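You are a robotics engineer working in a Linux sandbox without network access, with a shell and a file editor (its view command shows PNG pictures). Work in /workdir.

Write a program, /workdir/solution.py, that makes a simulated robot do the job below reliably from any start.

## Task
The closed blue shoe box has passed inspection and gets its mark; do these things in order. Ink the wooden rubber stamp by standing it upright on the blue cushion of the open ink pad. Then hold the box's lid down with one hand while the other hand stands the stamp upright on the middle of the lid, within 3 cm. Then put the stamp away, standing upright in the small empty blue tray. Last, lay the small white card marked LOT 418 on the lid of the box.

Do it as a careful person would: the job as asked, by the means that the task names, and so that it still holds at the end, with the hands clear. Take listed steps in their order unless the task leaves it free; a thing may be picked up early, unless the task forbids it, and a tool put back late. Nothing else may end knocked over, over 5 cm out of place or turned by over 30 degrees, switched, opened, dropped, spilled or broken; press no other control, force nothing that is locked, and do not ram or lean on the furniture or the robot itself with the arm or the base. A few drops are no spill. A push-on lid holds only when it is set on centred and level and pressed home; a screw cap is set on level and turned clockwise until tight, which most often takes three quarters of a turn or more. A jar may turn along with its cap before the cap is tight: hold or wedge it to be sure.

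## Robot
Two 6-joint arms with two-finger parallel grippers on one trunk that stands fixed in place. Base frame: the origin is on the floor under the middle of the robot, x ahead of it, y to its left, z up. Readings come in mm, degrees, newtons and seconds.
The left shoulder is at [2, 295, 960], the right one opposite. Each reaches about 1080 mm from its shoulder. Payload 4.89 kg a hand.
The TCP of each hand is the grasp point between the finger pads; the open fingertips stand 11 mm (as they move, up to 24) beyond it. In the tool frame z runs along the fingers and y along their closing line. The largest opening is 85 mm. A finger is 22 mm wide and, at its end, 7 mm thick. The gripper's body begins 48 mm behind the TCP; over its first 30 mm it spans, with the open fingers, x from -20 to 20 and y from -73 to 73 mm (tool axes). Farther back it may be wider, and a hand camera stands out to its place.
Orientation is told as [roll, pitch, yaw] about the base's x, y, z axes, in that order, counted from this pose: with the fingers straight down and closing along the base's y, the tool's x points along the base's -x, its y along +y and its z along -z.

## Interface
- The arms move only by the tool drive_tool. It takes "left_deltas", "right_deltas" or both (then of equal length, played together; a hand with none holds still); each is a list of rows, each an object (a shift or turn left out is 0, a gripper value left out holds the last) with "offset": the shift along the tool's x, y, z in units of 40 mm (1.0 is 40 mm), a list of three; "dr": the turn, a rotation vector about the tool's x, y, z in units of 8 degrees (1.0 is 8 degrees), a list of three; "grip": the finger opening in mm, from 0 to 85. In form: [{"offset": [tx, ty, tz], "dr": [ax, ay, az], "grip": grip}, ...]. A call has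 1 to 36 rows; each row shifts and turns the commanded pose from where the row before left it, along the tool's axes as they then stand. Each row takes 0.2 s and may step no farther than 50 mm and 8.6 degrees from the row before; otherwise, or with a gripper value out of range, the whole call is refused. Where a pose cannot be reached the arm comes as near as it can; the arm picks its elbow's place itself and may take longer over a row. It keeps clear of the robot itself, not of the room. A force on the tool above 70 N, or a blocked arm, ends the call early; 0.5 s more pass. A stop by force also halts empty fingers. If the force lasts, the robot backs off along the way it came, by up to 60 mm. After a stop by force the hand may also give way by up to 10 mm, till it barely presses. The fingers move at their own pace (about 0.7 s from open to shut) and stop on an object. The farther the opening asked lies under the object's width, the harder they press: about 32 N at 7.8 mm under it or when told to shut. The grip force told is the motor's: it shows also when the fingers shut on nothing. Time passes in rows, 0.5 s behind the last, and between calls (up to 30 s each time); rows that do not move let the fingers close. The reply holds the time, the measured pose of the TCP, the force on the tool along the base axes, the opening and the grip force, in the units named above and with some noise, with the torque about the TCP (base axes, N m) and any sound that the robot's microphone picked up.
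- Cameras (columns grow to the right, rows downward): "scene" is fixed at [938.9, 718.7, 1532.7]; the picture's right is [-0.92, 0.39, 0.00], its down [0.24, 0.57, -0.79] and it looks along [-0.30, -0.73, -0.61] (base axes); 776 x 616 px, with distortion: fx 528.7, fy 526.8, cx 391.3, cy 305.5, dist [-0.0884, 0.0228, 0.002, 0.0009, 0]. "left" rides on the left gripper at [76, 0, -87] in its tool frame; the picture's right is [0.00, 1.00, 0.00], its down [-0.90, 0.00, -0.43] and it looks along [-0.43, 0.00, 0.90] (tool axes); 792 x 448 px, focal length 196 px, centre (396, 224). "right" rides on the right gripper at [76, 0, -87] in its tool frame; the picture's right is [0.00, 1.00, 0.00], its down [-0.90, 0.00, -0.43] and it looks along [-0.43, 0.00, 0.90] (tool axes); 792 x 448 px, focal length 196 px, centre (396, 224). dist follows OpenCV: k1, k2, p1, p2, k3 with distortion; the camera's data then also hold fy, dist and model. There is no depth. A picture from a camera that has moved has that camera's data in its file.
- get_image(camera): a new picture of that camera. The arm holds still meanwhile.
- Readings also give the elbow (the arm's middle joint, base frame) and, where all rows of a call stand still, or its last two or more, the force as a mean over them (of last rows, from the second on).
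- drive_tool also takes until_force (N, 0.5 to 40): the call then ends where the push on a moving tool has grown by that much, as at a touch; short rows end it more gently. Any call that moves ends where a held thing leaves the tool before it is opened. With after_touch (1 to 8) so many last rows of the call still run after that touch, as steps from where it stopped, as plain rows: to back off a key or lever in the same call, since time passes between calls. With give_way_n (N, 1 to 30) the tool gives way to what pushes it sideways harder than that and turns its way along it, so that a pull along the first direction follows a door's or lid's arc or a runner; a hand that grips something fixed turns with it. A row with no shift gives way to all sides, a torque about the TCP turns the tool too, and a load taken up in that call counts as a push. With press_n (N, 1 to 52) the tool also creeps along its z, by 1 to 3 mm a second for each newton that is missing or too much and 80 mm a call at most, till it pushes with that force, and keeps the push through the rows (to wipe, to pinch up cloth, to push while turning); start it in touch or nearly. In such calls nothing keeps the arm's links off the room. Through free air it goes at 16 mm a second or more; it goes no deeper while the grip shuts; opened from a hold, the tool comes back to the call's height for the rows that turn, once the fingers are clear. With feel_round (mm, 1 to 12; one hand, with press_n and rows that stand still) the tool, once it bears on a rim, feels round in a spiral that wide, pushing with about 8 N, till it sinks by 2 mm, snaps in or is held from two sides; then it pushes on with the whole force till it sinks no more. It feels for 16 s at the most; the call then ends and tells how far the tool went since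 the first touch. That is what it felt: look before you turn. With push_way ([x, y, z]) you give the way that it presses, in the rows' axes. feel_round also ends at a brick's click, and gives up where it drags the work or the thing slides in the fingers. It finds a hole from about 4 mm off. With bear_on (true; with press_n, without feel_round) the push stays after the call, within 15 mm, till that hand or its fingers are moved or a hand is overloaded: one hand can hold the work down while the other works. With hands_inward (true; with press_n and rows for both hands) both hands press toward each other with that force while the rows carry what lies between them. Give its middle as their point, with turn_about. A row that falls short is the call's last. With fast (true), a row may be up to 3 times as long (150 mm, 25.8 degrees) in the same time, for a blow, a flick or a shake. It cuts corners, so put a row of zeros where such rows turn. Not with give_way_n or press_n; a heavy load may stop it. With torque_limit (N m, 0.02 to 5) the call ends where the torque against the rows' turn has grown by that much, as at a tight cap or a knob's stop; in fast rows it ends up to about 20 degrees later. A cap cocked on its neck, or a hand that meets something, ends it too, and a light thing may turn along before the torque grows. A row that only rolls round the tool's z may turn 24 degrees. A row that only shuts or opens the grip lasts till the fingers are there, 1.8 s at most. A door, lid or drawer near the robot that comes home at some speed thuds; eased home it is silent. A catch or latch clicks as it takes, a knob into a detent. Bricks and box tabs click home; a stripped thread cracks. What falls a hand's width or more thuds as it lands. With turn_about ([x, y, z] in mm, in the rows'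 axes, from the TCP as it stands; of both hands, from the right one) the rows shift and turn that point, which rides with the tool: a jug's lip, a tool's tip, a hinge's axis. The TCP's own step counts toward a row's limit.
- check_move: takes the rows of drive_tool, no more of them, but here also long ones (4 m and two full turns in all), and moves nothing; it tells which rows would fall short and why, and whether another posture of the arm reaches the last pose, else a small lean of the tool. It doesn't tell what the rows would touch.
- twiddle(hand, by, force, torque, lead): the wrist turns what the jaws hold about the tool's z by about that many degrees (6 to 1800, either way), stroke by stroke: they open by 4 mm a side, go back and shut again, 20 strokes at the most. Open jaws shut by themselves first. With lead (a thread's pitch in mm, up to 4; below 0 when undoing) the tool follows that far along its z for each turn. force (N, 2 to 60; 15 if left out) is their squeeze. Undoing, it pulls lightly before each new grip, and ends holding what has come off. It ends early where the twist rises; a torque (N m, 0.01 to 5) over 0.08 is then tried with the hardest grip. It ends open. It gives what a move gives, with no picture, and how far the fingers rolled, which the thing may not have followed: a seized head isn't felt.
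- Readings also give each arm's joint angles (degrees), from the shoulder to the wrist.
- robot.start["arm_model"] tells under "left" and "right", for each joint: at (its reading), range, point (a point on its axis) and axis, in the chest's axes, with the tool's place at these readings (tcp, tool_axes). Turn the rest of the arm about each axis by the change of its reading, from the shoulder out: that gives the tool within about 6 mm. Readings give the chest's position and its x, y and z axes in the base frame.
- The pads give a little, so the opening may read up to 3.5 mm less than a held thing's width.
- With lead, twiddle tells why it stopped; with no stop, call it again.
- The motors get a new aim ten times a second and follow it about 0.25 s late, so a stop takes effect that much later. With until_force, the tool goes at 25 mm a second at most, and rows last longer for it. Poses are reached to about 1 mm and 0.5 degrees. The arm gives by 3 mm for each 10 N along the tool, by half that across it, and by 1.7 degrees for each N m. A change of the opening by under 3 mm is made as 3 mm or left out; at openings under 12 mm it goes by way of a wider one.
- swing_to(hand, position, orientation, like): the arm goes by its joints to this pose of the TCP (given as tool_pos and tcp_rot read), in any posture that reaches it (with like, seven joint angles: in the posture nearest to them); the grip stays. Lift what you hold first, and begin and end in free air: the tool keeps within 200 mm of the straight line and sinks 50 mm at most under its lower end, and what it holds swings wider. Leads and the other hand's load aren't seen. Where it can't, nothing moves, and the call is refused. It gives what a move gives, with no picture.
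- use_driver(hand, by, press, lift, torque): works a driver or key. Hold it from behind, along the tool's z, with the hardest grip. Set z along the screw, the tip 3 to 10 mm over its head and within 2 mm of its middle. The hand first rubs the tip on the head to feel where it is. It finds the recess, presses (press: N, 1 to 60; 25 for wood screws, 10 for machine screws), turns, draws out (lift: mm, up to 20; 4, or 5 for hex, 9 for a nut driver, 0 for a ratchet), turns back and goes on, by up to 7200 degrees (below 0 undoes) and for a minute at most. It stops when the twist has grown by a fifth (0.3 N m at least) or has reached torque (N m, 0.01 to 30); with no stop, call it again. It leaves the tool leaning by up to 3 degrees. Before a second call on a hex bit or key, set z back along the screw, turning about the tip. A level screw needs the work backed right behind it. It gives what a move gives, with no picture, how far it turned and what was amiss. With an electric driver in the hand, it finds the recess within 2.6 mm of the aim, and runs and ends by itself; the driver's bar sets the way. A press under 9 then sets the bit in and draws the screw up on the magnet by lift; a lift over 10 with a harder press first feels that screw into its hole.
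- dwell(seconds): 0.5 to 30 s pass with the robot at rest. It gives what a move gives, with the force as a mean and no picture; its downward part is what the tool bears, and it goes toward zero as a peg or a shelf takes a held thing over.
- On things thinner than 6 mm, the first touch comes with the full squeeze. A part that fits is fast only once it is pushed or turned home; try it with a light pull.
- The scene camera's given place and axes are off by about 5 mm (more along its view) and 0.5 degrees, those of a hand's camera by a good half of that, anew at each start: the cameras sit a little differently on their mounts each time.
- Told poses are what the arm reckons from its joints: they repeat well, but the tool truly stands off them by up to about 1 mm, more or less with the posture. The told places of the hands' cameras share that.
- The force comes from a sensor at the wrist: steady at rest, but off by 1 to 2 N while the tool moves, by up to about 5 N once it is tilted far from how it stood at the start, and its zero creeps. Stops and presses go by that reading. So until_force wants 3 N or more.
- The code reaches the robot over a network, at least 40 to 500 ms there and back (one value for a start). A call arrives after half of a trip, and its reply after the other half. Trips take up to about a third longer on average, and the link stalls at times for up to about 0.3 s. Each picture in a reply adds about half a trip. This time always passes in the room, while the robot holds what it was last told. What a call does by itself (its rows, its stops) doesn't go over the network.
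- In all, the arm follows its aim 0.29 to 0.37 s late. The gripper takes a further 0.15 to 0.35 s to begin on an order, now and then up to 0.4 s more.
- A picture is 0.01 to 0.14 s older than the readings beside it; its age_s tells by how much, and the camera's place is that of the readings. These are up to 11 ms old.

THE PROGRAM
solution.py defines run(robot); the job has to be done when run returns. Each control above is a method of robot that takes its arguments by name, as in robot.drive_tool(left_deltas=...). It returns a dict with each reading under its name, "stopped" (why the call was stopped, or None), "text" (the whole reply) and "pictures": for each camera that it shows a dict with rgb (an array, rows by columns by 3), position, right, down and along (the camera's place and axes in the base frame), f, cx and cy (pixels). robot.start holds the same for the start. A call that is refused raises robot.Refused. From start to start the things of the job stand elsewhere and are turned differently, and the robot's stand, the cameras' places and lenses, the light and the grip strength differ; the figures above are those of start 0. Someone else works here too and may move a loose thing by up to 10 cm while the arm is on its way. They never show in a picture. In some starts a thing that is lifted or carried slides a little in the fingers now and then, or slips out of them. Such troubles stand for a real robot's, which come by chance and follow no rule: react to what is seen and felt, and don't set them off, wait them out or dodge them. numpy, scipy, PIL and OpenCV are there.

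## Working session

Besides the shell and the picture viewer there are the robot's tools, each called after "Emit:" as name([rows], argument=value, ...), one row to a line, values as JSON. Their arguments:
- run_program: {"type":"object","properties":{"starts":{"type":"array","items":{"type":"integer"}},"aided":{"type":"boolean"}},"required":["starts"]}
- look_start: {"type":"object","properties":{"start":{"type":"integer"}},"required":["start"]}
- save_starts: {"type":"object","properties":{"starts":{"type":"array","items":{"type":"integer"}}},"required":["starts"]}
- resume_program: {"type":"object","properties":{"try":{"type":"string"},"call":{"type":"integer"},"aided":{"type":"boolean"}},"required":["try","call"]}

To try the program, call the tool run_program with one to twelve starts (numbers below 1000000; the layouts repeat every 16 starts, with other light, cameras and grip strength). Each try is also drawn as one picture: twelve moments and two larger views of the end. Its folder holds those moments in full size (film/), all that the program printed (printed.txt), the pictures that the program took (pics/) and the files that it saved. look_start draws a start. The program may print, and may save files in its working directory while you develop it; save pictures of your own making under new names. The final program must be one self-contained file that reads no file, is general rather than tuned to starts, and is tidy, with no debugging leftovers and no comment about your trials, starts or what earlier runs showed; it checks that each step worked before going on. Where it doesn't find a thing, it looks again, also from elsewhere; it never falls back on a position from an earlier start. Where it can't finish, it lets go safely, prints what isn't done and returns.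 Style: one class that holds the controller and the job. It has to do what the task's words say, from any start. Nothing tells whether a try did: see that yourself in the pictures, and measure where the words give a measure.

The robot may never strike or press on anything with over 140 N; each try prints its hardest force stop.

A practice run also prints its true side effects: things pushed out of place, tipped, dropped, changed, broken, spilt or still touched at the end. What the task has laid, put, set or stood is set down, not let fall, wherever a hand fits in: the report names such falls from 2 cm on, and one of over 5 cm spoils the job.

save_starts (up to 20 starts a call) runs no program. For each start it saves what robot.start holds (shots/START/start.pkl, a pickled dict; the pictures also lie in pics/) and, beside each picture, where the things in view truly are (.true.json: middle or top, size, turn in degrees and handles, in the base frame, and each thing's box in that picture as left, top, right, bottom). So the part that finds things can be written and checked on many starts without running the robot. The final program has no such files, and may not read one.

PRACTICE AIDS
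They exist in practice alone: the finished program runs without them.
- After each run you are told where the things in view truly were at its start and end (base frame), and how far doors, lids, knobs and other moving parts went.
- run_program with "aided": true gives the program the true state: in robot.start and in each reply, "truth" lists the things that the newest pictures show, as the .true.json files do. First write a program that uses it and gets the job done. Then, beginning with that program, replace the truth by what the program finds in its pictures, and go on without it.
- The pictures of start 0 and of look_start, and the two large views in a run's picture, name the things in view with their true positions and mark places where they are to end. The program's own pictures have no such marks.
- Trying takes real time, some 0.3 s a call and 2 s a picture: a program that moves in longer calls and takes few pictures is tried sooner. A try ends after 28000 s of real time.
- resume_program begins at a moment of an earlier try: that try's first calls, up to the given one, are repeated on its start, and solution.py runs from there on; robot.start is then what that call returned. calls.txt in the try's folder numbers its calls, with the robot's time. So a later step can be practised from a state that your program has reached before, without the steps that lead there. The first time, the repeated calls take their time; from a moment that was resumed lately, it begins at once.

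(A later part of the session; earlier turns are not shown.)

```bash
cd /workdir/dev; sed -n 1200,1640p main.py
```

```text
        greenness = (green - np.maximum(red, blue)) / (green + 8.0)
        redness = (red - green) / (red + 8.0)
        colours = {
            "blue": above((blue - np.maximum(red, green)) / (blue + 8.0), 0.25, 0.08),
            "paper": above(rgb.min(axis=2) / (top + 1.0), 0.68, 0.05) * above(top / usual, 0.78, 0.06),
            "burnt": above(least, 243.0, 3.0),
            "green": above(greenness, 0.12, 0.04) * above(-greenness, -0.36, 0.04),
            "wood": (above((red - blue) / (red + 12.0), 0.25, 0.06) * above(-redness, -0.48, 0.04)
                     * above((red - green) / (np.abs(red - blue) + 4.0), 0.3, 0.06))}
        place = np.asarray(picture["position"], float)
        matrix = lens @ np.array([picture["right"], picture["down"], picture["along"]])
        view = SimpleNamespace(place=place, matrix=np.column_stack([matrix, -matrix @ place]), colours=colours,
                               light=np.log(red + 10.0), white=np.log(rgb.min(axis=2) + 40.0),
                               stamp=cv2.dilate((colours["wood"] > 0.5).astype(np.uint8), np.ones((5, 5))) > 0)
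        view.arms, view.box = self.blockers(view, top.shape, 14.0 if camera == "scene" else 3.0)
        view.depth = np.minimum(view.arms, view.box + 28.0)
        return view

    def blockers(self, view, shape, slack):
        """Per pixel, the distance to the arms with their load, and that to the box."""
        rows, columns = np.mgrid[1:shape[0]:3, 1:shape[1]:3]
        rays = np.stack([columns, rows, np.ones_like(rows)], axis=-1) @ np.linalg.inv(view.matrix[:, :3]).T
        rays /= np.linalg.norm(rays, axis=-1, keepdims=True)
        arms = np.full(rows.shape, np.inf)
        for *centre, radius in np.vstack([self.current_balls(hand) for hand in HANDS]):
            offset = centre - view.place
            distance = np.linalg.norm(offset)
            if distance > radius + slack + 15.0 and radius > 1.0:
                hit = rays @ offset > np.sqrt(distance ** 2 - (radius + slack) ** 2)
                arms[hit] = np.minimum(arms[hit], distance - radius)
        depth = np.full(rows.shape, np.inf)
        if "box" in self.things:
            box = self.things["box"] @ frame(BOX[2] / 2.0 * UP)
            origin, ways = local(box, view.place), rays @ box[:3, :3] + 1e-9
            ends = [(sign * np.divide(BOX, 2) - origin) / ways for sign in (-1, 1)]
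            enter, leave = np.minimum(*ends).max(axis=-1), np.maximum(*ends).min(axis=-1)
            depth = np.where((enter < leave) & (enter > 0), enter, np.inf)
        return [cv2.resize(layer, shape[::-1], interpolation=cv2.INTER_NEAREST) for layer in (arms, depth)]

    @staticmethod
    def project(view, points):
        rays = points @ view.matrix[:, :3].T + view.matrix[:, 3]
        return np.where(rays[..., 2:] > 15.0, rays[..., :2] / np.maximum(rays[..., 2:], 15.0), -1e4)

    @staticmethod
    def on_plane(view, pixel, height):
        ray = np.linalg.solve(view.matrix[:, :3], (*pixel, 1.0))
        return view.place + ray * (height - view.place[2]) / min(ray[2], -1e-6)

    def sample(self, view, image, points):
        """A picture's values at points in space; NaN where they are hidden or out of it."""
        pixels = np.moveaxis(self.project(view, points)[..., ::-1], -1, 0)
        values = map_coordinates(image, pixels, order=1, cval=np.nan)
        free = map_coordinates(view.depth, pixels, order=0) > np.linalg.norm(points - view.place, axis=-1)
        return np.where(free, values, np.nan)

    # ------------------------------------------------------------------ the room

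    def obstacles(self):
        """Name, middle pose and size of the blocks that stand for what must not be hit."""
        def block(name, pose, size, offset=(0.0, 0.0)):
            return name, pose @ frame((*offset, size[2] / 2.0)), size

        def tub(pose, size):
            """A solid block, and the four walls that are left of it where its hollow may be entered."""
            return [block("hollow", pose, size)] + [
                block("rim", pose, np.where(way, 4.0, size), (np.multiply(way, size) / 2.0 - 2.0 * way)[:2])
                for way in np.vstack([np.eye(3)[:2], -np.eye(3)[:2]])]

        blocks = [block("counter", moved(self.counter, -COUNTER * UP), (700, 3000, COUNTER), (350, 0)),
                  block("back", self.counter, (200, 3000, 290), (625, 0))]
        sizes = {"box": BOX, "pad": (*PAD_LID[:2], CUSHION[2]), "stamp": (62, 34, 78)}
        blocks += [block(name, self.things[name], size) for name, size in sizes.items() if name in self.things]
        if "tray" in self.things:
            blocks += tub(self.things["tray"], TRAY)
        for side in (-1, 1) if "pad" in self.things else ():
            if side * self.things["pad"][:3, 1] @ self.pad_lid > -0.7:
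                blocks += tub(self.things["pad"] @ frame((0, side * PAD_LID[1], 0)), PAD_LID)
        if "detector" in self.things:
            plate = frame(self.things["detector"][:3, 3], self.counter[:3, :3])
            blocks.append(block("detector", plate, (PLATE[0] + 120, PLATE[1] + 30, PLATE[2] + 8), (-45, 0)))
            blocks.append(block("detector", plate, (50, PLATE[1] + 10, 112)))
        else:
            blocks.append(block("detector", self.counter, (400, 500, 112), (200, 690)))
        return blocks

    def ground(self, place):
        """The height of whatever one would stand something on at a place."""
        for name, size in (("box", BOX), ("pad", CUSHION), ("tray", TRAY)):
            if self.is_over(name, size, place):
                return COUNTER + STANDING_HEIGHT[name]
        return COUNTER

    def is_over(self, name, size, points, slack=0.0):
        """Whether points lie within the outline of a known thing, seen from above."""
        return name in self.things and np.all(
            np.abs(local(self.things[name], points)[..., :2]) < np.divide(size[:2], 2) + slack)

    def free_spots(self, radius):
        """Bare places on the counter between the arms, with a cost for each."""
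        spots = [self.counter @ frame((depth, along, 0))
                 for depth, along in product(range(90, 300, 40), range(-120, 330, 40))]
        room = [min(self.room_gap(np.array([[*spot[:2, 3], COUNTER, 0.0]]), ("counter", "stamp")),
                    apart(spot, self.things["card"])[0] - 60.0 if "card" in self.things else np.inf)
                for spot in spots]
        costs = [3.0 * max(0.0, radius + 30.0 - gap) + 0.2 * np.linalg.norm(spot[:2, 3] - WORK_CENTRE)
                 for spot, gap in zip(spots, room)]
        return sorted(zip(spots, costs), key=lambda pair: pair[1])[:5]

    def room_gap(self, balls, ignore=()):
        """The least distance from balls (x, y, z, radius) to the obstacles."""
        least = np.inf
        for name, pose, size in self.obstacles():
            if name not in ignore and (name != "rim" or "hollow" in ignore):
                beyond = np.abs(local(pose, balls[:, :3])) - np.divide(size, 2)
                distances = np.linalg.norm(np.maximum(beyond, 0), axis=1) + np.minimum(beyond.max(axis=1), 0)
                least = min(least, (distances - balls[:, 3]).min())
        return least

    @staticmethod
    def ball_gap(balls, others):
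        return (cdist(balls[:, :3], others[:, :3]) - balls[:, 3:] - others[:, 3]).min()

    def gap(self, hand, poses, opening, ignore=(), flip=1):
        """The least clearance of an arm and its load at these tool poses; -inf if out of reach.

        To ignore the other arm is to take it as parked.
        """
        joints = self.solve(hand, np.array(poses), flip)
        if not np.isfinite(joints).all():
            return -np.inf
        balls = np.vstack([self.balls(hand, pose, q, opening, "load" not in ignore and "stamp" not in ignore)
                           for pose, q in zip(poses, joints)])
        other = OTHER[hand]
        arm = self.sweep(other, [self.rest(other)], 85.0) if "other arm" in ignore else self.current_balls(other)
        return min(self.room_gap(balls, ignore), self.ball_gap(balls, arm) - ARM_GAP)

    # ------------------------------------------------------------------ the arms' geometry

    def read_arm_model(self):
        """Link lengths and joint ranges of the left arm; the right one is its mirror image."""
        model = self.robot.start["arm_model"]["left"]
        base, shoulder, _, elbow, wrist_1, wrist_2, wrist_3 = np.array(model["point"])
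        across = np.array(model["axis"][1])
        centre = wrist_2 + (wrist_3 - wrist_2) @ model["axis"][5] * np.array(model["axis"][5])
        self.base = base + self.robot.start["chest position"]
        self.upper_arm = np.linalg.norm(np.cross(elbow - shoulder, across))
        self.forearm = np.linalg.norm(np.cross(wrist_1 - elbow, across))
        self.shoulder_offset, self.wrist_offset = (base - shoulder) @ across, (base - wrist_2) @ across
        self.wrist_length, self.tool_length = np.linalg.norm([centre - wrist_2, centre - model["tcp"]], axis=1)
        self.ranges = np.delete(model["range"], 2, axis=0)

    @staticmethod
    def mirrored(hand, poses):
        mirror = np.diag([1.0, SIDE[hand], 1.0, 1.0])
        return mirror @ poses @ mirror

    def solve(self, hand, poses, flip):
        """Joint angles for tool poses, elbow up, wrist flipped (-1) or not (1); NaN out of reach."""
        def dot(one, two):
            return np.sum(one * two, axis=-1, keepdims=True)

        poses = self.mirrored(hand, poses)
        tool_x, tool_z = poses[..., :3, 0], poses[..., :3, 2]
        centre = poses[..., :3, 3] - self.tool_length * tool_z - self.base
        x, y = centre[..., :1], centre[..., 1:2]
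        with np.errstate(invalid="ignore", divide="ignore"):
            heading = np.arctan2(y, x) + np.arcsin(self.wrist_offset / np.hypot(x, y))
            ahead = np.concatenate([np.cos(heading), np.sin(heading), 0 * heading], axis=-1)
            across = np.cross(UP, ahead)
            bend = flip * np.arccos(-dot(tool_z, across))
            pitch = np.arctan2(flip * dot(tool_z, ahead), -flip * dot(tool_z, UP))
            link = np.cos(pitch) * ahead + np.sin(pitch) * UP
            out, rise = (dot(centre - self.wrist_length * link, way) for way in (ahead, UP))
            elbow = np.arccos((out ** 2 + rise ** 2 - self.upper_arm ** 2 - self.forearm ** 2)
                              / (2.0 * self.upper_arm * self.forearm))
        shoulder = np.arctan2(out, rise) - np.arctan2(self.forearm * np.sin(elbow),
                                                      self.upper_arm + self.forearm * np.cos(elbow))
        roll = np.arctan2(dot(tool_x, np.cross(tool_z, link)), -dot(tool_x, link))
        joints = np.degrees(np.concatenate([-heading, shoulder, elbow, pitch + shoulder + elbow, bend, roll], axis=-1))
        joints[..., 3] = (joints[..., 3] - self.ranges[3, 0]) % 360.0 + self.ranges[3, 0]
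        allowed = np.all((joints > self.ranges[:, 0] + 1.0) & (joints < self.ranges[:, 1] - 1.0), axis=-1)
        return np.where(allowed[..., None], joints, np.nan)

    def links(self, hand, joints):
        """The tool pose at these joint angles, and balls that wrap the arm up to the flange."""
        turn, shoulder, elbow, wrist, bend, roll = np.radians(joints)
        ahead, across = np.array([[np.cos(turn), -np.sin(turn), 0], [np.sin(turn), np.cos(turn), 0]])
        pitch = wrist - shoulder - elbow
        middle = self.base + self.upper_arm * (np.sin(shoulder) * ahead + np.cos(shoulder) * UP)
        wrist_1 = middle + self.forearm * (np.sin(shoulder + elbow) * ahead + np.cos(shoulder + elbow) * UP)
        wrist_2 = wrist_1 - self.wrist_offset * across
        link = np.cos(pitch) * ahead + np.sin(pitch) * UP
        centre = wrist_2 + self.wrist_length * link
        tool_z = np.sin(bend) * (np.sin(pitch) * ahead - np.cos(pitch) * UP) - np.cos(bend) * across
        tool_x = np.sin(roll) * np.cross(tool_z, link) - np.cos(roll) * link
        pose = frame(centre + self.tool_length * tool_z, np.column_stack([tool_x, np.cross(tool_z, tool_x), tool_z]))
        inward = self.shoulder_offset * across
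        tubes = ((self.base - inward, middle - inward, 58, 7), (middle - 1.2 * inward, middle, 62, 3),
                 (middle - 7 * across, wrist_1 - 7 * across, 44, 9), (wrist_1, wrist_1, 78, 1),
                 (wrist_1 + 22 * across, wrist_2, 43, 4), (wrist_2 - 25 * link, centre, 43, 4),
                 (centre - 25 * tool_z, centre + 40 * tool_z, 43, 3))
        balls = np.vstack([np.linspace((*start, radius), (*end, radius), count) for start, end, radius, count in tubes])
        return self.mirrored(hand, pose), balls * (1.0, SIDE[hand], 1.0, 1.0)

    def hand_balls(self, pose, opening):
        """Balls that wrap the gripper and its camera."""
        tip, half = TIP - 13.0 * (opening / 85.0) ** 2, opening / 2.0
        finger = np.array([(6, half + 3, tip - 5, 5.5), (5, half + 5, tip - 15, 7.5), (5, half + 8, tip - 27, 9),
                           (8, half + 20, tip - 39, 12), (10, 0.65 * half + 19, -38 - 0.1 * half, 12),
                           (10, 0.3 * half + 16, -57, 13), (6, 42 + 0.55 * half, -43 - 0.3 * half, 12),
                           (6, 52 + 0.2 * half, -65 - 0.5 * half, 13)])
        body = [(0, 0, -42, 16), (0, -22, -78, 28), (0, 22, -78, 28), (0, 0, -115, 42), (0, 0, -155, 42),
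                (82, -10, -98, 20), (82, 10, -98, 20), (55, 0, -116, 14), (-44, -10, -98, 27), (-44, 10, -98, 27)]
        return self.placed(pose, np.vstack([finger * (x, y, 1, 1) for x, y in product((1, -1), (1, -1))] + [body]))

    def balls(self, hand, pose, joints, opening, loaded=True):
        """Balls that wrap a whole arm, with what it holds."""
        parts = [self.hand_balls(pose, opening), self.links(hand, joints)[1]]
        if loaded and self.load[hand]:
            name, in_hand = self.load[hand]
            parts.append(self.placed(pose @ in_hand, STAMP_BALLS if name == "stamp" else CARD_BALLS))
        return np.vstack(parts)

    def sweep(self, hand, poses, opening, flip=1):
        """The balls of an arm at all those tool poses that it reaches."""
        return np.vstack([self.balls(hand, pose, joints, opening) for pose, joints
                          in zip(poses, self.solve(hand, np.array(poses), flip)) if np.isfinite(joints).all()])

    def current_balls(self, hand):
        return self.balls(hand, self.pose(hand), self.joints(hand), self.opening(hand))

    @staticmethod
    def placed(pose, balls):
        return np.column_stack([apply(pose, balls[:, :3]), balls[:, 3]])

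    def strain(self, joints):
        """A cost that grows toward a stretched elbow, a singular wrist and the joints' ends."""
        spare = np.minimum(joints - self.ranges[:, 0], self.ranges[:, 1] - joints).min(axis=-1)
        elbow, bend = joints[..., 2], np.abs(np.abs(joints[..., 4]) - 90.0)
        cost = np.maximum(0.0, 40.0 - elbow) + np.maximum(0.0, bend - 35.0) + 2.0 * np.maximum(0.0, 10.0 - spare)
        cost = cost + MARGINAL * ((elbow < 16.0) | (bend > 66.0) | (spare < 5.0))
        return np.where((elbow > 8.0) & (bend < 75.0), cost, np.inf)

    @staticmethod
    def cheapest(costs):
        """The indices of the finite costs, in rising order."""
        order = np.argsort(costs)
        return order[np.isfinite(costs[order])]

    @staticmethod
    def thinned(order):
        """The first few of a long list of choices, and a sample of the rest."""
        return chain(order[:30], order[30::1 + len(order) // 30])

    # ------------------------------------------------------------------ readings

    def note(self, reply):
        self.readings.update(reply)
        return reply

    def pose(self, hand):
        turn = Rotation.from_euler("xyz", self.readings[f"{hand}_tcp_rot"], degrees=True)
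        return frame(self.readings[f"{hand}_tool_pos"], turn.as_matrix() @ FINGERS_DOWN)

    def joints(self, hand):
        return np.delete(self.readings[f"{hand}_joint angles"], 2)

    def flip(self, hand):
        return 1 if self.joints(hand)[4] > 0 else -1

    def opening(self, hand):
        return self.readings[f"{hand}_opening"]

    def force(self, hand):
        return np.array(self.readings[f"{hand}_wrist_force"])

    def holds(self, hand, name):
        """Whether a hand has this load; one that has left the fingers is forgotten."""
        if self.load[hand] and self.load[hand][0] == "stamp" and self.opening(hand) < 8.0:
            self.load[hand] = None
        return bool(self.load[hand]) and self.load[hand][0] == name

    # ------------------------------------------------------------------ moves

    def rest(self, hand, flip=1):
        """The parking pose of a hand: on its own side, high above the floor in front of the counter."""
        roll = self.joints(hand)[5]
        if flip < 0:
            return moved(aimed(0, 70, 90), (540, 280 * SIDE[hand], 1180))
        if self.flip(hand) > 0 and abs(roll) > 90:
            return moved(aimed(0, 20, 180 + 50 * np.sign(roll) * SIDE[hand]), (500, 300 * SIDE[hand], 1210))
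        return moved(aimed(0, 0, 0), (440, 300 * SIDE[hand], 1210))

    def park(self, hand, flip=1):
        """Bring a hand to its parking pose, and there into the posture with this wrist flip."""
        near, goal = self.rest(hand, self.flip(hand)), self.rest(hand, flip)
        if apart(self.pose(hand), near)[0] > 20:
            self.travel(hand, near, flip=self.flip(hand))
        if self.flip(hand) != flip:
            angles = Rotation.from_matrix(goal[:3, :3] @ FINGERS_DOWN).as_euler("xyz", degrees=True)
            self.note(self.robot.swing_to(hand=hand, position=goal[:3, 3].tolist(), orientation=angles.tolist(),
                                          like=np.insert(self.solve(hand, goal, flip), 2, 0).tolist()))

    def make_way(self, hand, keep_off):
        """Park a hand unless it is well clear of where the other arm is about to work."""
        if self.ball_gap(self.current_balls(hand), keep_off) < ARM_GAP + 25:
            self.park(hand)

    def travel(self, hand, goal, opening=None, flip=1):
        """Go to a pose by a free way."""
        if self.flip(hand) != flip:
            self.park(hand, flip)
        if opening is not None and abs(opening - self.opening(hand)) > 4:
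            self.set_fingers(hand, opening)
        path = self.route(hand, goal, flip)
        if path is None:
            raise RuntimeError(f"no free way for the {hand} hand")
        self.follow(hand, path)

    def route(self, hand, goal, flip):
        """The lowest free path to a pose: direct, or up, across and down. None if there is none."""
        start, opening = self.pose(hand), self.opening(hand)
        step = 22.0 if self.load[hand] else 40.0
        ends = [self.gap(hand, [pose], opening, flip=flip) for pose in (start, goal)]
        if ends[1] < -ARM_GAP / 2.0:
            return None

        def clear(poses, margin):
            return not poses or self.gap(hand, poses, opening, flip=flip) > margin - 2.0

        def free(path):
            """Smooth, as clear as its ends, and in touch with nothing once away from them."""
            joints = self.solve(hand, np.array([start] + path), flip)
            away = [pose for pose in path if min(np.hypot(*(pose - end)[:2, 3]) for end in (start, goal)) > 30.0]
            return (np.abs(np.diff(joints, axis=0)).max(initial=0.0) < 25.0 and clear(path, min(MARGIN, *ends))
                    and (min(ends) > 3.0 or clear(away, 3.0)))

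        tops = [-np.inf] + [max(start[2, 3], goal[2, 3]) + lift for lift in (0, 25, 60, 110, 170, 240)]
        for inward, top in product((0.0, 100.0, 200.0), tops):
            over = [self.raised(hand, pose, max(0.0, top - pose[2, 3]), inward, flip) for pose in (start, goal)]
            for across in (self.straight(*over, step), self.swept(hand, *over, step, flip)):
                if across is None:
                    continue
                path = self.straight(start, over[0], step) + across + self.straight(over[1], goal, step)
                if free(path):
                    lower = self.lowered([start] + path, step) if self.holds(hand, "stamp") else ()
                    return next(filter(free, lower), path)
        return None

    def lowered(self, way, step):
        """Paths like a way, but with a stretch of it down at the height of its lower end; longest first."""
        order = 1 if way[0][2, 3] < way[-1][2, 3] else -1
        way = way[::order]
        low = [moved(pose, (way[0][2, 3] - pose[2, 3]) * UP) for pose in way]
        for stop in range(len(way) - 1, 0, -1) if way[-1][2, 3] > way[0][2, 3] + 40.0 else ():
            stretch = low[:1] + [pose for before, pose in zip(low, low[1:stop]) if max(apart(before, pose)) > 0.1]
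            yield (stretch + self.straight(stretch[-1], way[stop], step) + way[stop + 1:])[::order][1:]

    def raised(self, hand, pose, lift, inward=0.0, flip=1):
        """A pose lifted, and drawn toward the arm's base as far as that takes."""
        home = (self.base * (1.0, SIDE[hand], 1.0) - pose[:3, 3]) * (1, 1, 0)
        for pull in np.arange(inward, 300.0, 5.0):
            higher = moved(pose, lift * UP + pull * home / np.linalg.norm(home))
            if lift == pull == 0 or self.solve(hand, higher, flip)[2] > 12.0:
                return higher
        return pose

    @staticmethod
    def shares(rows):
        """Shares of a way for rows that start and end softly, at most 1 / rows apart."""
        count = int(np.ceil(1.3 * rows)) + (rows > 0.3)
        speeds = np.minimum(1.0, np.minimum(np.arange(count) + 1, count - np.arange(count)) / (0.2 * count + 1))
        return np.cumsum(speeds) / speeds.sum()

    def straight(self, start, end, step, turn=7.0):
        """The poses along a straight path, at most a step and a turn apart."""
        distance, angle = apart(start, end)
        if distance < 0.05 and angle < 0.05:
            return []
        return [between(start, end, share) for share in self.shares(max(distance / step, angle / turn))]

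    def swept(self, hand, start, end, step, flip):
        """The path along which all joints turn evenly."""
        first, last = self.solve(hand, np.array([start, end]), flip)
        if not np.isfinite(first + last).all():
            return None
        probes = [self.links(hand, joints)[0] for joints in np.linspace(first, last, 9)]
        distance, angle = 8 * np.max([apart(*pair) for pair in zip(probes, probes[1:])], axis=0)
        return [self.links(hand, first + share * (last - first))[0]
                for share in self.shares(max(distance / step, angle / 7.0, 1.0))]

    def glide(self, hand, goal, step=20.0):
        self.follow(hand, self.straight(self.pose(hand), goal, step))

    def feel(self, hand, goal, force=3.0):
        """Creep toward a pose; True if something was touched on the way."""
        return self.follow(hand, self.straight(self.pose(hand), goal, 4.0), until_force=force)

    def touch_down(self, hand, tool, above, below):
        """Lower the tool until it bears on something, which must be this near above or below the pose."""
        self.glide(hand, moved(tool, (above + 4.0) * UP), step=12)
        touched = self.feel(hand, moved(tool, -below * UP))
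        if not touched or self.pose(hand)[2, 3] > tool[2, 3] + above:
            self.glide(hand, self.raised(hand, tool, 40.0), step=12)
            raise RuntimeError(f"the {hand} hand met no support at the expected height")

    def press(self, hand, force, path, **options):
        """Follow a path while pushing straight down."""
        self.follow(hand, path, press_n=force, push_way=(-self.pose(hand)[2, :3]).tolist(), **options)

    def set_fingers(self, hand, opening):
        self.note(self.robot.drive_tool(**{f"{hand}_deltas": [{"grip": float(opening)}, {}]}))

    def follow(self, hand, path, openings=None, **options):
        """Drive through tool poses; True if a touch ended the move, as until_force asks."""
        for first in range(0, len(path), 36):
            rows, before = [], self.pose(hand)
            for index, pose in enumerate(path[first:first + 36], first):
                change, before = np.linalg.inv(before) @ pose, pose
                rows.append({"offset": (change[:3, 3] / 40.0).tolist(),
                             "dr": (Rotation.from_matrix(change[:3, :3]).as_rotvec(degrees=True) / 8.0).tolist()})
                if openings is not None:
                    rows[-1]["grip"] = float(openings[index])
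            stopped = self.note(self.robot.drive_tool(**{f"{hand}_deltas": rows}, **options))["stopped"]
            if stopped and "as much as was asked" in stopped:
                return True
            if stopped and "left the tool" in stopped:
                self.note(self.robot.dwell(seconds=1.0))
                self.load[hand] = self.load[hand] if self.opening(hand) > 8.0 else None
            if stopped:
                raise RuntimeError(stopped)
        return False


def run(robot):
    StampJob(robot).run()
```

```bash
cd /workdir/dev; cat t19.py; echo ------; cat tail.py; echo ------; cat off.py; echo -----; cat ed.py; echo ----; cat mp.py; echo; cat verify.py; ls ../runs | tail -20
```

```text
from off import *
import glob,re
np.set_printoptions(suppress=True,precision=1,linewidth=200)
def tool_of(c):
    Rt=np.array([[0,1,0],[-.9,0,-.43],[-.43,0,.9]]); Rt=Rt/np.linalg.norm(Rt,axis=1,keepdims=True)
    Rb=np.array([c['right'],c['down'],c['along']]); R=Rb.T@Rt; U,_,V=np.linalg.svd(R); R=U@V; return frame(c['position']-R@CAMERA,R)
ims=[]
def tile(j,v,rgb,X):
    z=3; im=cv2.resize(rgb[180:310,330:460],None,fx=z,fy=z,interpolation=cv2.INTER_CUBIC); a=cv2.resize(np.uint8(np.isfinite(v.arms[180:310,330:460])),None,fx=z,fy=z,interpolation=0)>0; im[a]=im[a]//2+np.uint8([60,0,0])
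    w=SimpleNamespace(place=v.place,matrix=np.array([[z,0,-z*330+1],[0,z,-z*180+1],[0,0,1]])@v.matrix)
    m=j.draw(np.zeros(im.shape[:2],np.uint8),w,'stamp',X); cv2.drawContours(im,cv2.findContours(np.uint8(m==3),cv2.RETR_LIST,cv2.CHAIN_APPROX_NONE)[0],-1,(255,255,0)); return im
def slid(n):
    c=json.load(open(f'../runs/027_start138/pics/016_left.json')); H=np.linalg.inv(tool_of(c))@frame((754,263,860))
    f=f'027_start138/pics/{n}_left'; c=json.load(open(f'../runs/{f}.json')); rgb=cv2.imread(f'../runs/{f}.png')[...,::-1]; T=tool_of(c)
    j=StampJob(Fake(dict(S0))); j.robot.pics={'left':dict(c,rgb=rgb)}; j.counter=frame((628,0,860))
    j.readings.update({'left_tool_pos':T[:3,3],'left_tcp_rot':Rotation.from_matrix(T[:3,:3]@FINGERS_DOWN).as_euler('xyz',degrees=True),'left_opening':30.7,'left_joint angles':np.insert(j.solve('left',T,1),2,0)})
    j.load['left']='stamp',H; return j,rgb
if __name__=='__main__':
    for n in ('022','028'):
        j,rgb=slid(n); T=j.pose('left'); X=T@j.load['left'][1]; j.load['left']=None; v=j.snap('left')
        for s in (0,18):
            F=j.fit(v,'stamp',moved(X,s*T[:3,2]),ways=T[:3,[0,2]].T); print(n,s,local(T,apply(F.pose,KNOB)),round(yaw_of(F.pose)-yaw_of(X)),round(F.match,2),round(F.seen,2),'gravity',-T[2,:3]); ims.append(tile(j,v,rgb,F.pose))
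    for lg in glob.glob('../runs/0*/log.txt'):
        L=open(lg).read().split('\n')
        for i,l in enumerate(L):
            m=re.search(r'held: off (\[.*\]) tilt (\S+) yaw (\S+)',l)
            if m and np.linalg.norm(eval(m[1]))>4.5:
                n=int(re.match(r'#(\d+)',L[i-2])[1]); f=glob.glob(lg[:-7]+f'c{n:03d}_*.pkl')[0]; j,t,cam,rgb=job_pkl(f); h=[h for h in HANDS if j.load[h]][0]; T=j.pose(h)
                print(f[8:],h,'off in tool',np.array(eval(m[1]))@T[:3,:3],'gravity',-T[2,:3],m[2],m[3])
    save(np.hstack(ims))
------


# ---- development logging only
import pickle as _pk, time as _tm, traceback as _tb
import builtins as _bi
def _log(*a):
    with open('log.txt','a') as f: _bi.print(*a,file=f)
def print(*a):
    _log('>>>',*a); _bi.print(*[str(x)[:170] for x in a])
class _Spy:
    def __init__(s, robot):
        s._r=robot; s.start=robot.start; s.Refused=robot.Refused; s.n=0; s.job=None; s.truth={}
        for t in robot.start.get('truth',[]): s.truth[t['name']+('*' if t['name'] in('ink pad','sachet tray') and 'top' not in t else '')]=t
    def __getattr__(s, name):
        def call(**kw):
            rep=getattr(s._r,name)(**kw); s.n+=1
            for t in rep.get('truth',[]) or []: s.truth[t['name']+('*' if t['name'] in('ink pad','sachet tray') and 'top' not in t else '')]=t
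            if name=='get_image':
                s.fresh=[t['name'] for t in rep.get('truth',[]) or []]
                cam=kw['camera']; P=dict(rep['pictures'][cam]); P['rgb']=cv2.imencode('.png',P['rgb'])[1]
                _pk.dump({'cam':cam,'pic':P,'st':{k:v for k,v in s.job.readings.items() if k.startswith(('left','right'))},'truth':dict(s.truth),'fresh':[t['name'] for t in rep.get('truth',[]) or []],'things':dict(s.job.things),'counter':s.job.counter,'load':dict(s.job.load)},open(f'c{s.n:03d}_{cam}.pkl','wb'))
            hands=[h for h in HANDS if h+'_deltas' in kw or kw.get('hand')==h]
            who='/'.join(f.name for f in _tb.extract_stack()[:-1] if f.name not in('look','_run_module_as_main','<lambda>','persist','run','follow','snap','<module>','<genexpr>','call','main','wrapped','_run_module_as_main','_run_code','stand_stamp','lay_card','transfer'))[-40:]
            extra=''.join(f" {h[0]} {len(kw.get(h+'_deltas',[]))}r p{rep[h+'_tool_pos']} F{rep[h+'_wrist_force']} o{rep[h+'_opening']} q{np.delete(rep[h+'_joint angles'],2).round().astype(int).tolist()}" for h in hands)
            _log(f"#{s.n} t{rep.get('t')} {who} {kw.get('camera','')}{extra} {(rep.get('stopped') or '')[:400]}", *[l for l in rep['text'].split('\n') if 'sound' in l or 'heard' in l or 'short' in l])
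            return rep
        return call
_NAMES={'box':'box lid','tray':'sachet tray','pad':'ink pad','stamp':'rubber stamp','card':'inspection card'}
def _err(job,names):
    out=[]
    for n in names:
        t=job.robot.truth.get(_NAMES.get(n))
        if n in job.things and t and n=='tray': t=dict(t,yaw=t['yaw']+90*(t['size'][0]<t['size'][1])+90)
        if n in job.things and t:
            T=job.things[n]; c=apply(T,(0,0,39 if n=='stamp' else 0)); tc=np.array(t.get('top',t.get('centre')))
            out.append(f"{n} d({c[0]-tc[0]:.0f},{c[1]-tc[1]:.0f},{(yaw_of(T)-t.get('yaw',0)+90)%180-90:.0f}deg)"+(f" true{t['centre']} tilt{t.get('tilt')} up{T[2,2]:.1f}" if n in('stamp','card') else ''))
        elif n in job.things: out.append(f"{n} {job.things[n][:3,3].round()} {yaw_of(job.things[n]):.0f}")
    return '; '.join(out)
def run(robot):
    spy=_Spy(robot); job=StampJob(spy); spy.job=job
    def wrap(name,after):
        f=getattr(job,name)
        def wrapped(*a,**k):
            t0=_tm.process_time(); r=f(*a,**k); _log('    ',name,f'{_tm.process_time()-t0:.1f}s',after(r)); return r
        setattr(job,name,wrapped)
    wrap('look',lambda r:_err(job,r))
    mc=job.match_card; job.dbg=[]
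    def match(*a):
        r=mc(*a); job.dbg.append(f'{r[0]:.2f}'[1:] if r[1] is not None else '-'); return r
    job.match_card=match
    def dbg():
        s='/'.join(job.dbg); job.dbg=[]; return s
    wrap('see_card',lambda r:f'{r} m{dbg()} '+_err(job,['card'])+(f' edge {job.counter[0,3]:.1f} over {job.overhang(job.things["card"]):.1f}' if 'card' in job.things else ''))
    wrap('sees_held_card',lambda r:f'{r} m{dbg()}')
    wrap('plan_transfer',lambda r:r and (r.hand,r.target,Rotation.from_matrix(r.grip[:3,:3]).as_euler('ZYZ',degrees=True).round().tolist()))
    wrap('plan_nudge',lambda r:(r[0],Rotation.from_matrix(r[1][:3,:3]).as_euler('ZYZ',degrees=True).round().tolist(),r[2].round().tolist()))
    wrap('plan_slide',lambda r:(r[0],r[2].round()))
    carry=job.station_of_stamp; notes=[]
    let=job.look
    def look(hand):
        r=let(hand); tr=spy.truth
        if _tb.extract_stack()[-3].name=='carry_stamp' and 'rubber stamp' in tr:
            s=tr['rubber stamp']; c=np.array(s['centre'])
            near=min(((np.hypot(*(c-tr[n].get('top',tr[n].get('centre')))[:2]),n) for n in('ink pad','box lid','sachet tray') if n in tr))
            notes.append(f"{near[1]} {near[0]:.0f}mm tilt{s['tilt']}")
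        for h in HANDS:
            if job.load[h] and job.load[h][0]=='stamp' and 'rubber stamp' in spy.fresh:
                s=tr['rubber stamp']; T=job.pose(h)@job.load[h][1]
                _log('      held: off',(np.array(s['centre'])-apply(T,(0,0,39))).round().tolist(),'tilt',s['tilt'],'yaw',round((s['yaw']-yaw_of(T)+90)%180-90))
        return r
    job.look=look
    job.run()
    if notes: print('truth:',notes)
------
import sys, pickle, time, json, numpy as np, cv2
sys.path.insert(0,'/workdir/dev')
from main import *
import kin
NAMES={'box':'box lid','tray':'sachet tray','pad':'ink pad','stamp':'rubber stamp','card':'inspection card'}
class Fake:
    Refused=KeyError
    def __init__(s,start): s.start=start; s.pics=start.get('pictures',{})
    def get_image(s,camera): return {'pictures':s.pics}
S0=pickle.load(open('/workdir/shots/0/start.pkl','rb'))
def job_start(s):
    st=pickle.load(open(f'/workdir/shots/{s}/start.pkl','rb')); return StampJob(Fake(st)),kin.truth(s)
def job_pkl(f):
    d=pickle.load(open(f,'rb')); pic=dict(d['pic']); cam=d.get('cam') or f.split('_')[-1][:-4]
    if pic['rgb'].ndim<3: pic['rgb']=cv2.imdecode(pic['rgb'],1)
    st=dict(S0); st.update(d['st']); st['pictures']={cam:pic}; j=StampJob(Fake(st))
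    j.things=dict(d.get("things",{})); j.evidence=dict.fromkeys(LOOKS,1e-3); j.counter=d.get('counter'); j.load=dict(d.get('load',j.load))
    return j,d['truth'],cam,pic['rgb']
def err(T,n,truth):
    if T is None: return f'{n}:None'
    t=truth.get(NAMES.get(n))
    if not t: return f'{n}:{T[:2,3].round()},{yaw_of(T):.0f}'
    c=apply(T,(0,0,39 if n=='stamp' else 0)); tc=np.array(t.get('top',t.get('centre')))
    return f"{n}:({c[0]-tc[0]:.0f},{c[1]-tc[1]:.0f},{(yaw_of(T)-t.get('yaw',0)+90)%180-90:.0f}d)"+('LYING' if T[2,2]<.9 else '')
def overlay(j,view,rgb,things=None):
    im=rgb.copy(); im[np.isfinite(view.arms)]=im[np.isfinite(view.arms)]//2+np.uint8([50,0,0])
    for n,T in (things or j.things).items():
        if n=='card':
            cv2.polylines(im,[np.int32(j.project(view,apply(T,outline(CARD,0,1))))],True,(255,0,255)); continue
        m=j.draw(np.zeros(im.shape[:2],np.uint8),view,n,T); cv2.drawContours(im,cv2.findContours(m,cv2.RETR_LIST,cv2.CHAIN_APPROX_NONE)[0],-1,(255,255,0))
    if j.counter is not None:
        p=j.project(view,apply(j.counter,np.linspace((0,-600,0),(0,600,0),30))); cv2.polylines(im,[np.int32(p[p[:,0]>-5000])],False,(0,255,255))
    return im
def colours(view): return np.uint8(255*np.dstack([view.colours[c] for c in('wood','green','blue')]))
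def save(img,f='/tmp/m.png'): cv2.imwrite(f,img[...,::-1])
-----
class Ed:
    def __init__(s,f='/workdir/dev/main.py'): s.f=f; s.s=open(f).read()
    def r(s,a,b):
        assert s.s.count(a)==1,(s.s.count(a),a[:80]); s.s=s.s.replace(a,b)
    def fn(s,name,new):
        """replace a whole method (with decorator if any)"""
        import re
        m=re.search(r'(    @staticmethod\n)?    def '+name+r'\(.*?(?=\n    (?:def |@static|# ---)|\n\n\ndef )',s.s,re.S); assert m,name
        s.s=s.s[:m.start()]+(new.strip('\n')+'\n' if new.strip() else '')+s.s[m.end()+(0 if new.strip() else 1):]
    def w(s): open(s.f,'w').write(s.s); compile(s.s,s.f,'exec')
----
"""mp.py RUN from to [cols scale]: montage of the program's own pictures"""
import sys,glob,cv2,numpy as np
run,a,b=sys.argv[1],int(sys.argv[2]),int(sys.argv[3]); cols=int(sys.argv[4]) if len(sys.argv)>4 else 3; sc=float(sys.argv[5]) if len(sys.argv)>5 else .6
ims=[]
for f in sorted(glob.glob(f'../runs/{run}/pics/*.png')):
    n=int(f.split('/')[-1][:3])
    if a<=n<=b:
        im=cv2.resize(cv2.imread(f),(int(792*sc),int(448*sc)),interpolation=cv2.INTER_AREA); cv2.putText(im,f.split('/')[-1][:-4],(3,14),0,.5,(255,0,255),2); ims.append(im)
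ims+=[ims[0]*0]*(-len(ims)%cols)
cv2.imwrite('/tmp/m.png',np.vstack([np.hstack(ims[i:i+cols]) for i in range(0,len(ims),cols)]))

"""verify.py RUN...: the pictures after letting go on the pad and on the lid, with the true cushion and a 30 mm circle"""
from off import *
import glob
rows=[]
for run in sys.argv[1:]:
    s=int(run.split('start')[1]); t=kin.truth(s%16); d=f'../runs/{run}'
    calls=[l.split()[-1] for l in open(d+'/calls.txt')]
    pics=[f for f in sorted(glob.glob(d+'/pics/*.png')) if '/000_' not in f]
    idx=[i for i,c in enumerate(calls) if c=='get_image']; assert len(idx)==len(pics)
    P=dict(zip(idx,pics)); dw=[i for i,c in enumerate(calls) if c=='dwell' and calls[i-1]=='get_image']
    cam=lambda f: json.load(open(f[:-4]+'.json'))
    pad=turned('z',t['ink pad']['yaw'],t['ink pad']['top']); lid=frame((*t['box lid']['centre'][:2],990.))
    padpic=[P[i] for i in idx if i<dw[-1] and calls[i-4:i]==['get_image']+['drive_tool']*3 and np.linalg.norm(cam(P[i])['position']-pad[:3,3])<330 and np.linalg.norm(cam(P[i-4])['position']-pad[:3,3])<230 and abs(np.linalg.norm(np.subtract(cam(P[i])['position'],cam(P[i-4])['position']))-70)<5 and cam(P[i])['position'][2]>cam(P[i-4])['position'][2]+20][-1]
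    lidpic=P[dw[-1]-1]; tiles=[]
    for f,T,pts,half in ((padpic,pad,outline(CUSHION,0,1),90),(lidpic,lid,np.vstack([ring(30,0)]),200)):
        c=cam(f); K=np.array([[c['f'],0,c['cx']-.5],[0,c['f'],c['cy']-.5],[0,0,1]])@np.array([c['right'],c['down'],c['along']])
        def pr(X): r=(X-c['position'])@K.T; return r[...,:2]/np.maximum(r[...,2:],1)
        rgb=cv2.imread(f); m=pr(T[:3,3]); rad=c['f']*half/((T[:3,3]-c['position'])@c['along']); z=125/rad
        im=cv2.warpAffine(rgb,np.array([[z,0,125-z*m[0]],[0,z,125-z*m[1]]]),(250,250),flags=cv2.INTER_CUBIC)
        cv2.polylines(im,[np.int32((pr(apply(T,pts))-m)*z+125)],True,(0,255,255)); cv2.putText(im,f'{s} {f.split("/")[-1][:-4]}',(2,13),0,.45,(255,0,255),1); tiles.append(im)
    j=StampJob(Fake(dict(S0))); j.things={'box':turned('z',t['box lid']['yaw'],(*t['box lid']['centre'][:2],860.))}; j.counter=frame((600,0,860))
    c=cam(lidpic); j.robot.pics={'x':dict(c,rgb=cv2.imread(lidpic)[...,::-1])}; j.current_balls=lambda h:np.array([[0,0,0,1.]]); v=j.snap('x')
    F=max((j.fit(v,'stamp',turned('z',y,lid[:3,3])) for y in range(0,180,20)),key=lambda f:f.match)
    print(run,'stamp off the lid middle by %.0f mm (match %.2f)'%(np.linalg.norm(F.pose[:2,3]-lid[:2,3]),F.match))
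    rows.append(np.hstack(tiles))
rows+=[rows[0]*0]*(-len(rows)%3)
cv2.imwrite('/tmp/m.png',np.vstack([np.hstack(rows[i:i+3]) for i in range(0,len(rows),3)]))
026_start116
026_start117
026_start118
026_start119
026_start120
026_start121
027_start1000
027_start122
027_start123
027_start124
027_start125
027_start138
027_start139
027_start140
027_start141
027_start2003
027_start30005
027_start400007
028_start124
028_start138
```

```bash
cd /workdir/dev; cat sim.py; cat ../runs/027_start124/printed.txt; cat ../runs/027_start124/calls.txt | cut -c1-160 | tail -70
```

```text
"""Kinematic stand-in: perception = truth + noise; tests planning only."""
from off import *
import main, io, contextlib
class Refused(Exception): pass
class Robot:
    Refused=Refused
    def __init__(s,st): s.start=st; s.job=None; s.calls=0; s.rows=0; s.mingap=(1e9,''); s.press={}
    def set(s,h,T,flip,op=None):
        j=s.job; q=j.solve(h,T,flip)
        if not np.isfinite(q).all(): raise AssertionError(f'UNREACHABLE {h} {T[:3,3].round()}')
        r={h+'_tool_pos':T[:3,3].tolist(),h+'_tcp_rot':Rotation.from_matrix(T[:3,:3]@FINGERS_DOWN).as_euler('xyz',degrees=True).tolist(),h+'_joint angles':np.insert(q,2,0).tolist()}
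        j.readings.update(r)
    def drive_tool(s,left_deltas=None,right_deltas=None,until_force=None,press_n=None,bear_on=False,**k):
        j=s.job; h='left' if left_deltas else 'right'; rows=left_deltas or right_deltas; s.calls+=1; s.rows+=len(rows); stop=None
        assert len(rows)<=36
        j.readings[h+'_wrist_force']=[0,0,8.*bear_on]
        for r in rows:
            o=np.array(r.get('offset',(0,0,0)))*40.; d=np.array(r.get('dr',(0,0,0)))*8.
            assert np.linalg.norm(o)<=50 and np.linalg.norm(d)<=8.6,('ROW',o,d)
            T0=j.pose(h); T=T0@frame(o,Rotation.from_rotvec(d,degrees=True).as_matrix())
            s.set(h,T,j.flip(h))
            if 'grip' in r: j.fingers(h,r['grip'])
            if press_n and not bear_on and not j.held[h] and j.touching_card(T0): j.true['card']=moved(j.true['card'],(T[:3,3]-T0[:3,3])*(1,1,0))
            if until_force and not j.held[h] and j.opening(h)<5 and j.true['stamp'][2,2]<.8 and j.flip(h)>0:
                g=j.ball_gap(j.hand_balls(T,0.),j.placed(j.true["stamp"],STAMP_BALLS)); d=(T[:3,3]-T0[:3,3])*(1,1,0)
                if g<0 and np.linalg.norm(d)>.5:
                    j.true['stamp']=moved(j.true['stamp'],d)
                    if j.events[-1:]!=['N']: j.events.append('N')
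            if j.held[h]: j.true[j.held[h][0]]=T@j.held[h][1]
            if until_force and j.contact(h): stop='as much as was asked'; break
            g=j.ball_gap(j.current_balls('left'),j.current_balls('right'))
            if g<s.mingap[0]: s.mingap=(round(g),'arms')
        return {'stopped':stop}
    def dwell(s,seconds): return {'stopped':None}
    def swing_to(s,hand,position,orientation,like):
        s.calls+=1; s.set(hand,frame(position,Rotation.from_euler('xyz',orientation,degrees=True).as_matrix()@FINGERS_DOWN),1 if like[5]>0 else -1); return {'stopped':None}
EDGE={}
def world(s):
    j,t=job_start(s)
    if s not in EDGE: j.survey(); EDGE[s]=j.counter
    P=lambda n,k,dy=0: turned('z',t[n]['yaw']+dy,(*t[n][k][:2],860.))
    tr=t['sachet tray']
    W={'box':P('box lid','centre'),'tray':P('sachet tray','top'),'pad':P('ink pad','top'),'stamp':P('rubber stamp','centre'),'card':P('inspection card','centre')}
    W['detector']=frame((EDGE[s][0,3]+257,DET[s],860.))
    return j.robot.start,W,EDGE[s]
DET=json.load(open('/workdir/dev/det.json'))
class Sim(StampJob):
    def __init__(s,st,W,edge,rng,noise=2.):
        r=Robot(st); super().__init__(r); r.job=s; s.true=dict(W); s.counter=edge; s.rng=rng; s.noise=noise; s.held=dict.fromkeys(HANDS); s.events=[]; s.hook=None
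    def seen(s,n): 
        T=s.true[n]; p=T[:3,3]; return frame(p+np.append(s.rng.normal(0,s.noise,2),0))@turned('z',s.rng.normal(0,.7))@frame(-p)@T
    def look(s,hand):
        if s.hook: s.hook(s)
        names=[n for n in LOOKS if not any(l and l[0]==n for l in s.load.values())]
        for n in names: s.things[n]=s.seen(n)
        return names
    def snap(s,c): return None
    def sees_held_card(s,hand,watcher): return bool(s.held[hand])
    def see_card(s,hand):
        if s.hook: s.hook(s)
        c=apply(s.pose(hand),CAMERA); p=s.true['card'][:3,3]; d=np.linalg.norm(p-c); r=(p-c)/d; rt=r@s.pose(hand)[:3,:3]
        if rt@(-.43,0,.9)<.7 or c[2]<p[2]+60: return False
        s.things['card']=s.seen('card')
        if d<170: s.events.append('OWN'); return True
        sight=np.column_stack([p-np.linspace(70,d,8)[:,None]*r,np.full(8,10.)])
        return d<480 and s.ball_gap(sight,s.current_balls(OTHER[hand]))>0 and s.room_gap(sight,('counter',))>0
    def search_card(s,v): return s.seen('card')
    def search(s,v,n,near=None): s.events.append('SCENE'); return s.seen(n)
    def true_ground(s,p):
        keep=s.things; s.things=s.true; g=s.ground(p); s.things=keep; return g
    def fingers(s,h,g):
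        T=s.pose(h); op=g
        if g>5 and s.held[h]:
            n=s.held[h][0]; s.held[h]=None; X=s.true[n]; z=s.true_ground(X[:3,3]); s.true[n]=turned('z',yaw_of(X),(*X[:2,3],z)) if n=='card' or X[2,2]>.8 else X; s.events.append(f'{h[0]}:{n[0]}@{z-860:.0f}'+'L'*int(n=='stamp' and X[2,2]<.8))
        elif g==0:
            if np.linalg.norm(apply(s.true['stamp'],KNOB)-T[:3,3])<25: s.held[h]='stamp',np.linalg.inv(T)@s.true['stamp']; op=30.6
            elif s.flip(h)<0 and np.linalg.norm(s.true['card'][:3,3]-T[:3,3])<90: s.held[h]='card',np.linalg.inv(T)@s.true['card']; op=.3
        s.readings[h+'_opening']=op
    def touching_card(s,T): return np.linalg.norm(apply(T,TIP*UP)-s.true['card'][:3,3])<35
    def contact(s,h):
        T=s.pose(h)
        if s.held[h] and s.held[h][0]=='stamp': X=s.true['stamp']; return min(apply(X,outline(BLOCK,0,1))[:,2].min(),apply(X,KNOB)[2]-15.5)<=s.true_ground(X[:3,3])+1
        if s.opening(h)>40: return False
        if s.flip(h)<0: return not s.held[h] and local(s.counter,apply(T,TIP*UP))[0]>0
        p=apply(T,[(-11,0,TIP),(11,0,TIP)]); p=p[p[:,2].argmin()]; return p[2]<=s.true_ground(p)+1
def go(s,W=None,seed=0,hook=None,verbose=False):
    st,W0,edge=world(s); j=Sim(st,W or W0,edge,np.random.default_rng(seed)); j.hook=hook; buf=io.StringIO(); t0=time.time()
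    with contextlib.redirect_stdout(buf):
        try: j.run()
        except AssertionError as e: print('ASSERT',e)
    L=buf.getvalue().strip().split('\n'); bad=[l for l in L if not l.startswith('done')]
    ok=sum(l.startswith('done') for l in L)==4 and not any('ASSERT' in l for l in L)
    u=[]; [u.append(b) for b in bad if b not in u]
    return ok,f"{'OK  ' if ok else 'FAIL'} {s} {j.robot.calls}c {j.robot.rows}r gap{j.robot.mingap[0]} {time.time()-t0:.0f}s {' '.join(j.events)} {len(bad)} "+' | '.join(b[:90] for b in u[:3]),j
if __name__=='__main__':
    from multiprocessing import Pool
    def f(s): return go(s,seed=s)[1]
    with Pool(2) as p:
        for r in p.imap(f,[int(a) for a in sys.argv[1:]] or range(16)): print(r,flush=True)
done: inking the stamp
done: stamping the lid
done: putting the stamp away
laying the card on the lid: stopped in row 6 (right hand): the held thing left the tool; the commanded pose is now the measured one
done: laying the card on the lid
50 101.9 s drive_tool
51 101.9 s get_image
52 103.2 s dwell
53 105.1 s drive_tool
54 110.4 s drive_tool
55 113.7 s drive_tool
56 113.8 s get_image
57 115.2 s drive_tool
58 117.1 s drive_tool
59 117.2 s get_image
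60 119.0 s drive_tool
61 120.7 s drive_tool
62 128.9 s drive_tool
63 131.8 s drive_tool
64 131.8 s get_image
65 133.0 s drive_tool
66 134.5 s drive_tool
67 136.9 s drive_tool
68 137.0 s get_image
69 138.8 s drive_tool
70 141.1 s drive_tool
71 141.2 s get_image
72 141.3 s get_image
73 142.1 s get_image
74 151.1 s drive_tool
75 155.8 s drive_tool
76 155.9 s get_image
77 162.2 s drive_tool
78 165.6 s drive_tool
79 167.5 s drive_tool
80 169.4 s drive_tool
81 169.4 s get_image
82 173.2 s drive_tool
83 173.2 s get_image
84 178.0 s drive_tool
85 178.0 s get_image
86 181.6 s drive_tool
87 181.6 s get_image
88 184.5 s drive_tool
89 184.6 s get_image
90 189.5 s drive_tool
91 192.3 s drive_tool
92 198.0 s swing_to
93 199.7 s drive_tool
94 203.4 s drive_tool
95 203.5 s get_image
96 207.8 s drive_tool
97 208.0 s get_image
98 209.9 s drive_tool
99 211.2 s drive_tool
100 215.4 s drive_tool
101 216.3 s drive_tool
102 216.3 s get_image
103 219.0 s drive_tool
104 220.2 s drive_tool
105 221.7 s drive_tool
106 224.2 s drive_tool
107 224.2 s get_image
108 228.0 s drive_tool
109 234.7 s drive_tool
110 234.8 s get_image
111 236.5 s drive_tool
112 238.0 s dwell
113 238.1 s get_image
114 239.4 s get_image
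115 243.8 s drive_tool
116 248.2 s swing_to
117 250.8 s drive_tool
118 250.9 s get_image
119 255.0 s drive_tool
```

```bash
cd /workdir/dev; ls ../runs/027_start124/pics | tail -12; ./py mp.py 027_start124 33 45 3 0.6; ls ../runs/028_start124 | tail -5; tail -30 ../runs/028_start124/log.txt | cut -c1-220
```

```text
128_left.json
128_left.png
134_left.json
134_left.png
138_right.json
138_right.png
141_left.json
141_left.png
142_right.json
142_right.png
147_right.json
147_right.png
film.png
log.txt
pics
printed.txt
solution.py
#97 tNone pinch_card/watch_card/see_card left 
     see_card 1.1s True m.78/-/.78/.78 card d(1,-1,-0deg) true[591.0, -28.0, 860.0] tilt0 up1.0 edge 581.7 over 29.2
#98 t208.8 pinch_card/glide  r 1r p[483.8, -36.2, 862.1] F[7.1, -0.5, 1.4] o30.4 q[44, 32, 124, 66, -129, -90] 
#99 t210.1 pinch_card/glide  r 3r p[508.8, -35.7, 861.2] F[6.2, 0.0, 1.4] o30.4 q[41, 33, 122, 66, -126, -90] 
#100 t214.2 pinch_card/feel  r 19r p[556.3, -31.1, 861.6] F[6.4, -0.5, 0.9] o30.4 q[38, 35, 117, 62, -123, -90] stopped in row 18 (right hand): the force on the tool changed by as much as was asked; the commanded pose no
#101 t215.1 pinch_card/glide  r 1r p[553.4, -31.8, 861.5] F[7.1, -0.6, 0.7] o30.4 q[38, 35, 117, 62, -123, -90] 
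#102 tNone pinch_card/watch_card/see_card left 
     see_card 1.0s True m.67/-/.74/.74 card d(0,-1,-1deg) true[591.0, -28.0, 860.0] tilt0 up1.0 edge 581.3 over 29.1
#103 t217.9 pinch_card/set_fingers  r 2r p[553.4, -31.8, 861.5] F[7.4, -0.5, 0.9] o0.4 q[38, 35, 117, 62, -123, -90] 
#104 t219.1 pinch_card/glide  r 2r p[553.4, -30.7, 869.1] F[7.3, -0.7, 0.7] o0.4 q[38, 34, 117, 61, -124, -90] 
#105 t220.6 pinch_card/glide  r 4r p[567.7, -31.5, 885.6] F[6.8, -0.3, -0.2] o0.4 q[37, 32, 116, 58, -122, -90] 
#106 t222.9 pinch_card/glide  r 8r p[587.5, -31.6, 946.7] F[6.9, -0.3, 0.3] o0.4 q[35, 26, 112, 48, -121, -90] 
#107 tNone pinch_card/sees_held_card left 
     sees_held_card 0.3s True m.83
#108 t226.6 put_card_down/park/travel  l 13r p[500.2, 300.3, 1210.0] F[1.1, 1.7, 0.4] o0.0 q[-2, -18, 102, 104, 89, -132] 
#109 t233.3 put_card_down/travel  r 30r p[734.1, -343.9, 1053.3] F[4.2, -0.4, 1.2] o0.4 q[-7, 16, 92, -8, -84, -93] 
#110 tNone put_card_down/unmoved right 
     look 0.1s box d(-5,-3,1deg)
#111 t235.8 put_card_down/feel  r 8r p[732.5, -343.7, 1034.2] F[4.8, -0.8, 1.5] o0.4 q[-7, 16, 94, -5, -83, -93] 
#112 t237.1 put_card_down/set_fingers  r 2r p[732.5, -343.7, 1034.2] F[4.4, -0.5, 1.5] o12.1 q[-7, 16, 94, -5, -83, -93] 
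#113 t240.7 put_card_down  r 14r p[741.6, -344.1, 1026.7] F[2.7, -0.6, 1.5] o35.9 q[-7, 26, 75, -34, -85, -94] 
#114 t243.2 put_card_down/glide  r 9r p[695.2, -344.1, 1027.7] F[2.9, -1.0, 0.9] o35.9 q[-7, 19, 84, -32, -85, -95] 
#115 t245.3 put_card_down/glide  r 7r p[666.0, -343.8, 1087.4] F[2.5, -0.2, 0.5] o35.9 q[-8, 14, 82, -39, -85, -96] 
#116 tNone find_card/see_card left 
     see_card 1.6s False m-/-/.81/-/.81/.81 card d(-2,3,0deg) true[769.0, -349.0, 990.0] tilt0 up1.0 edge 581.3 over -147.6
#117 tNone find_card/see_card right 
     see_card 1.6s True m-/-/.84/-/.86/.86 card d(-2,2,0deg) true[769.0, -349.0, 990.0] tilt0 up1.0 edge 583.2 over -145.3
>>> done: laying the card on the lid
#118 t250.8 clear_away/park/travel  r 7r p[540.0, -280.5, 1179.7] F[5.0, -0.5, 0.4] o35.9 q[1, -14, 106, -18, -91, -90] 
>>> truth: ['ink pad 4mm tilt0', 'box lid 7mm tilt0', 'sachet tray 9mm tilt0']
```

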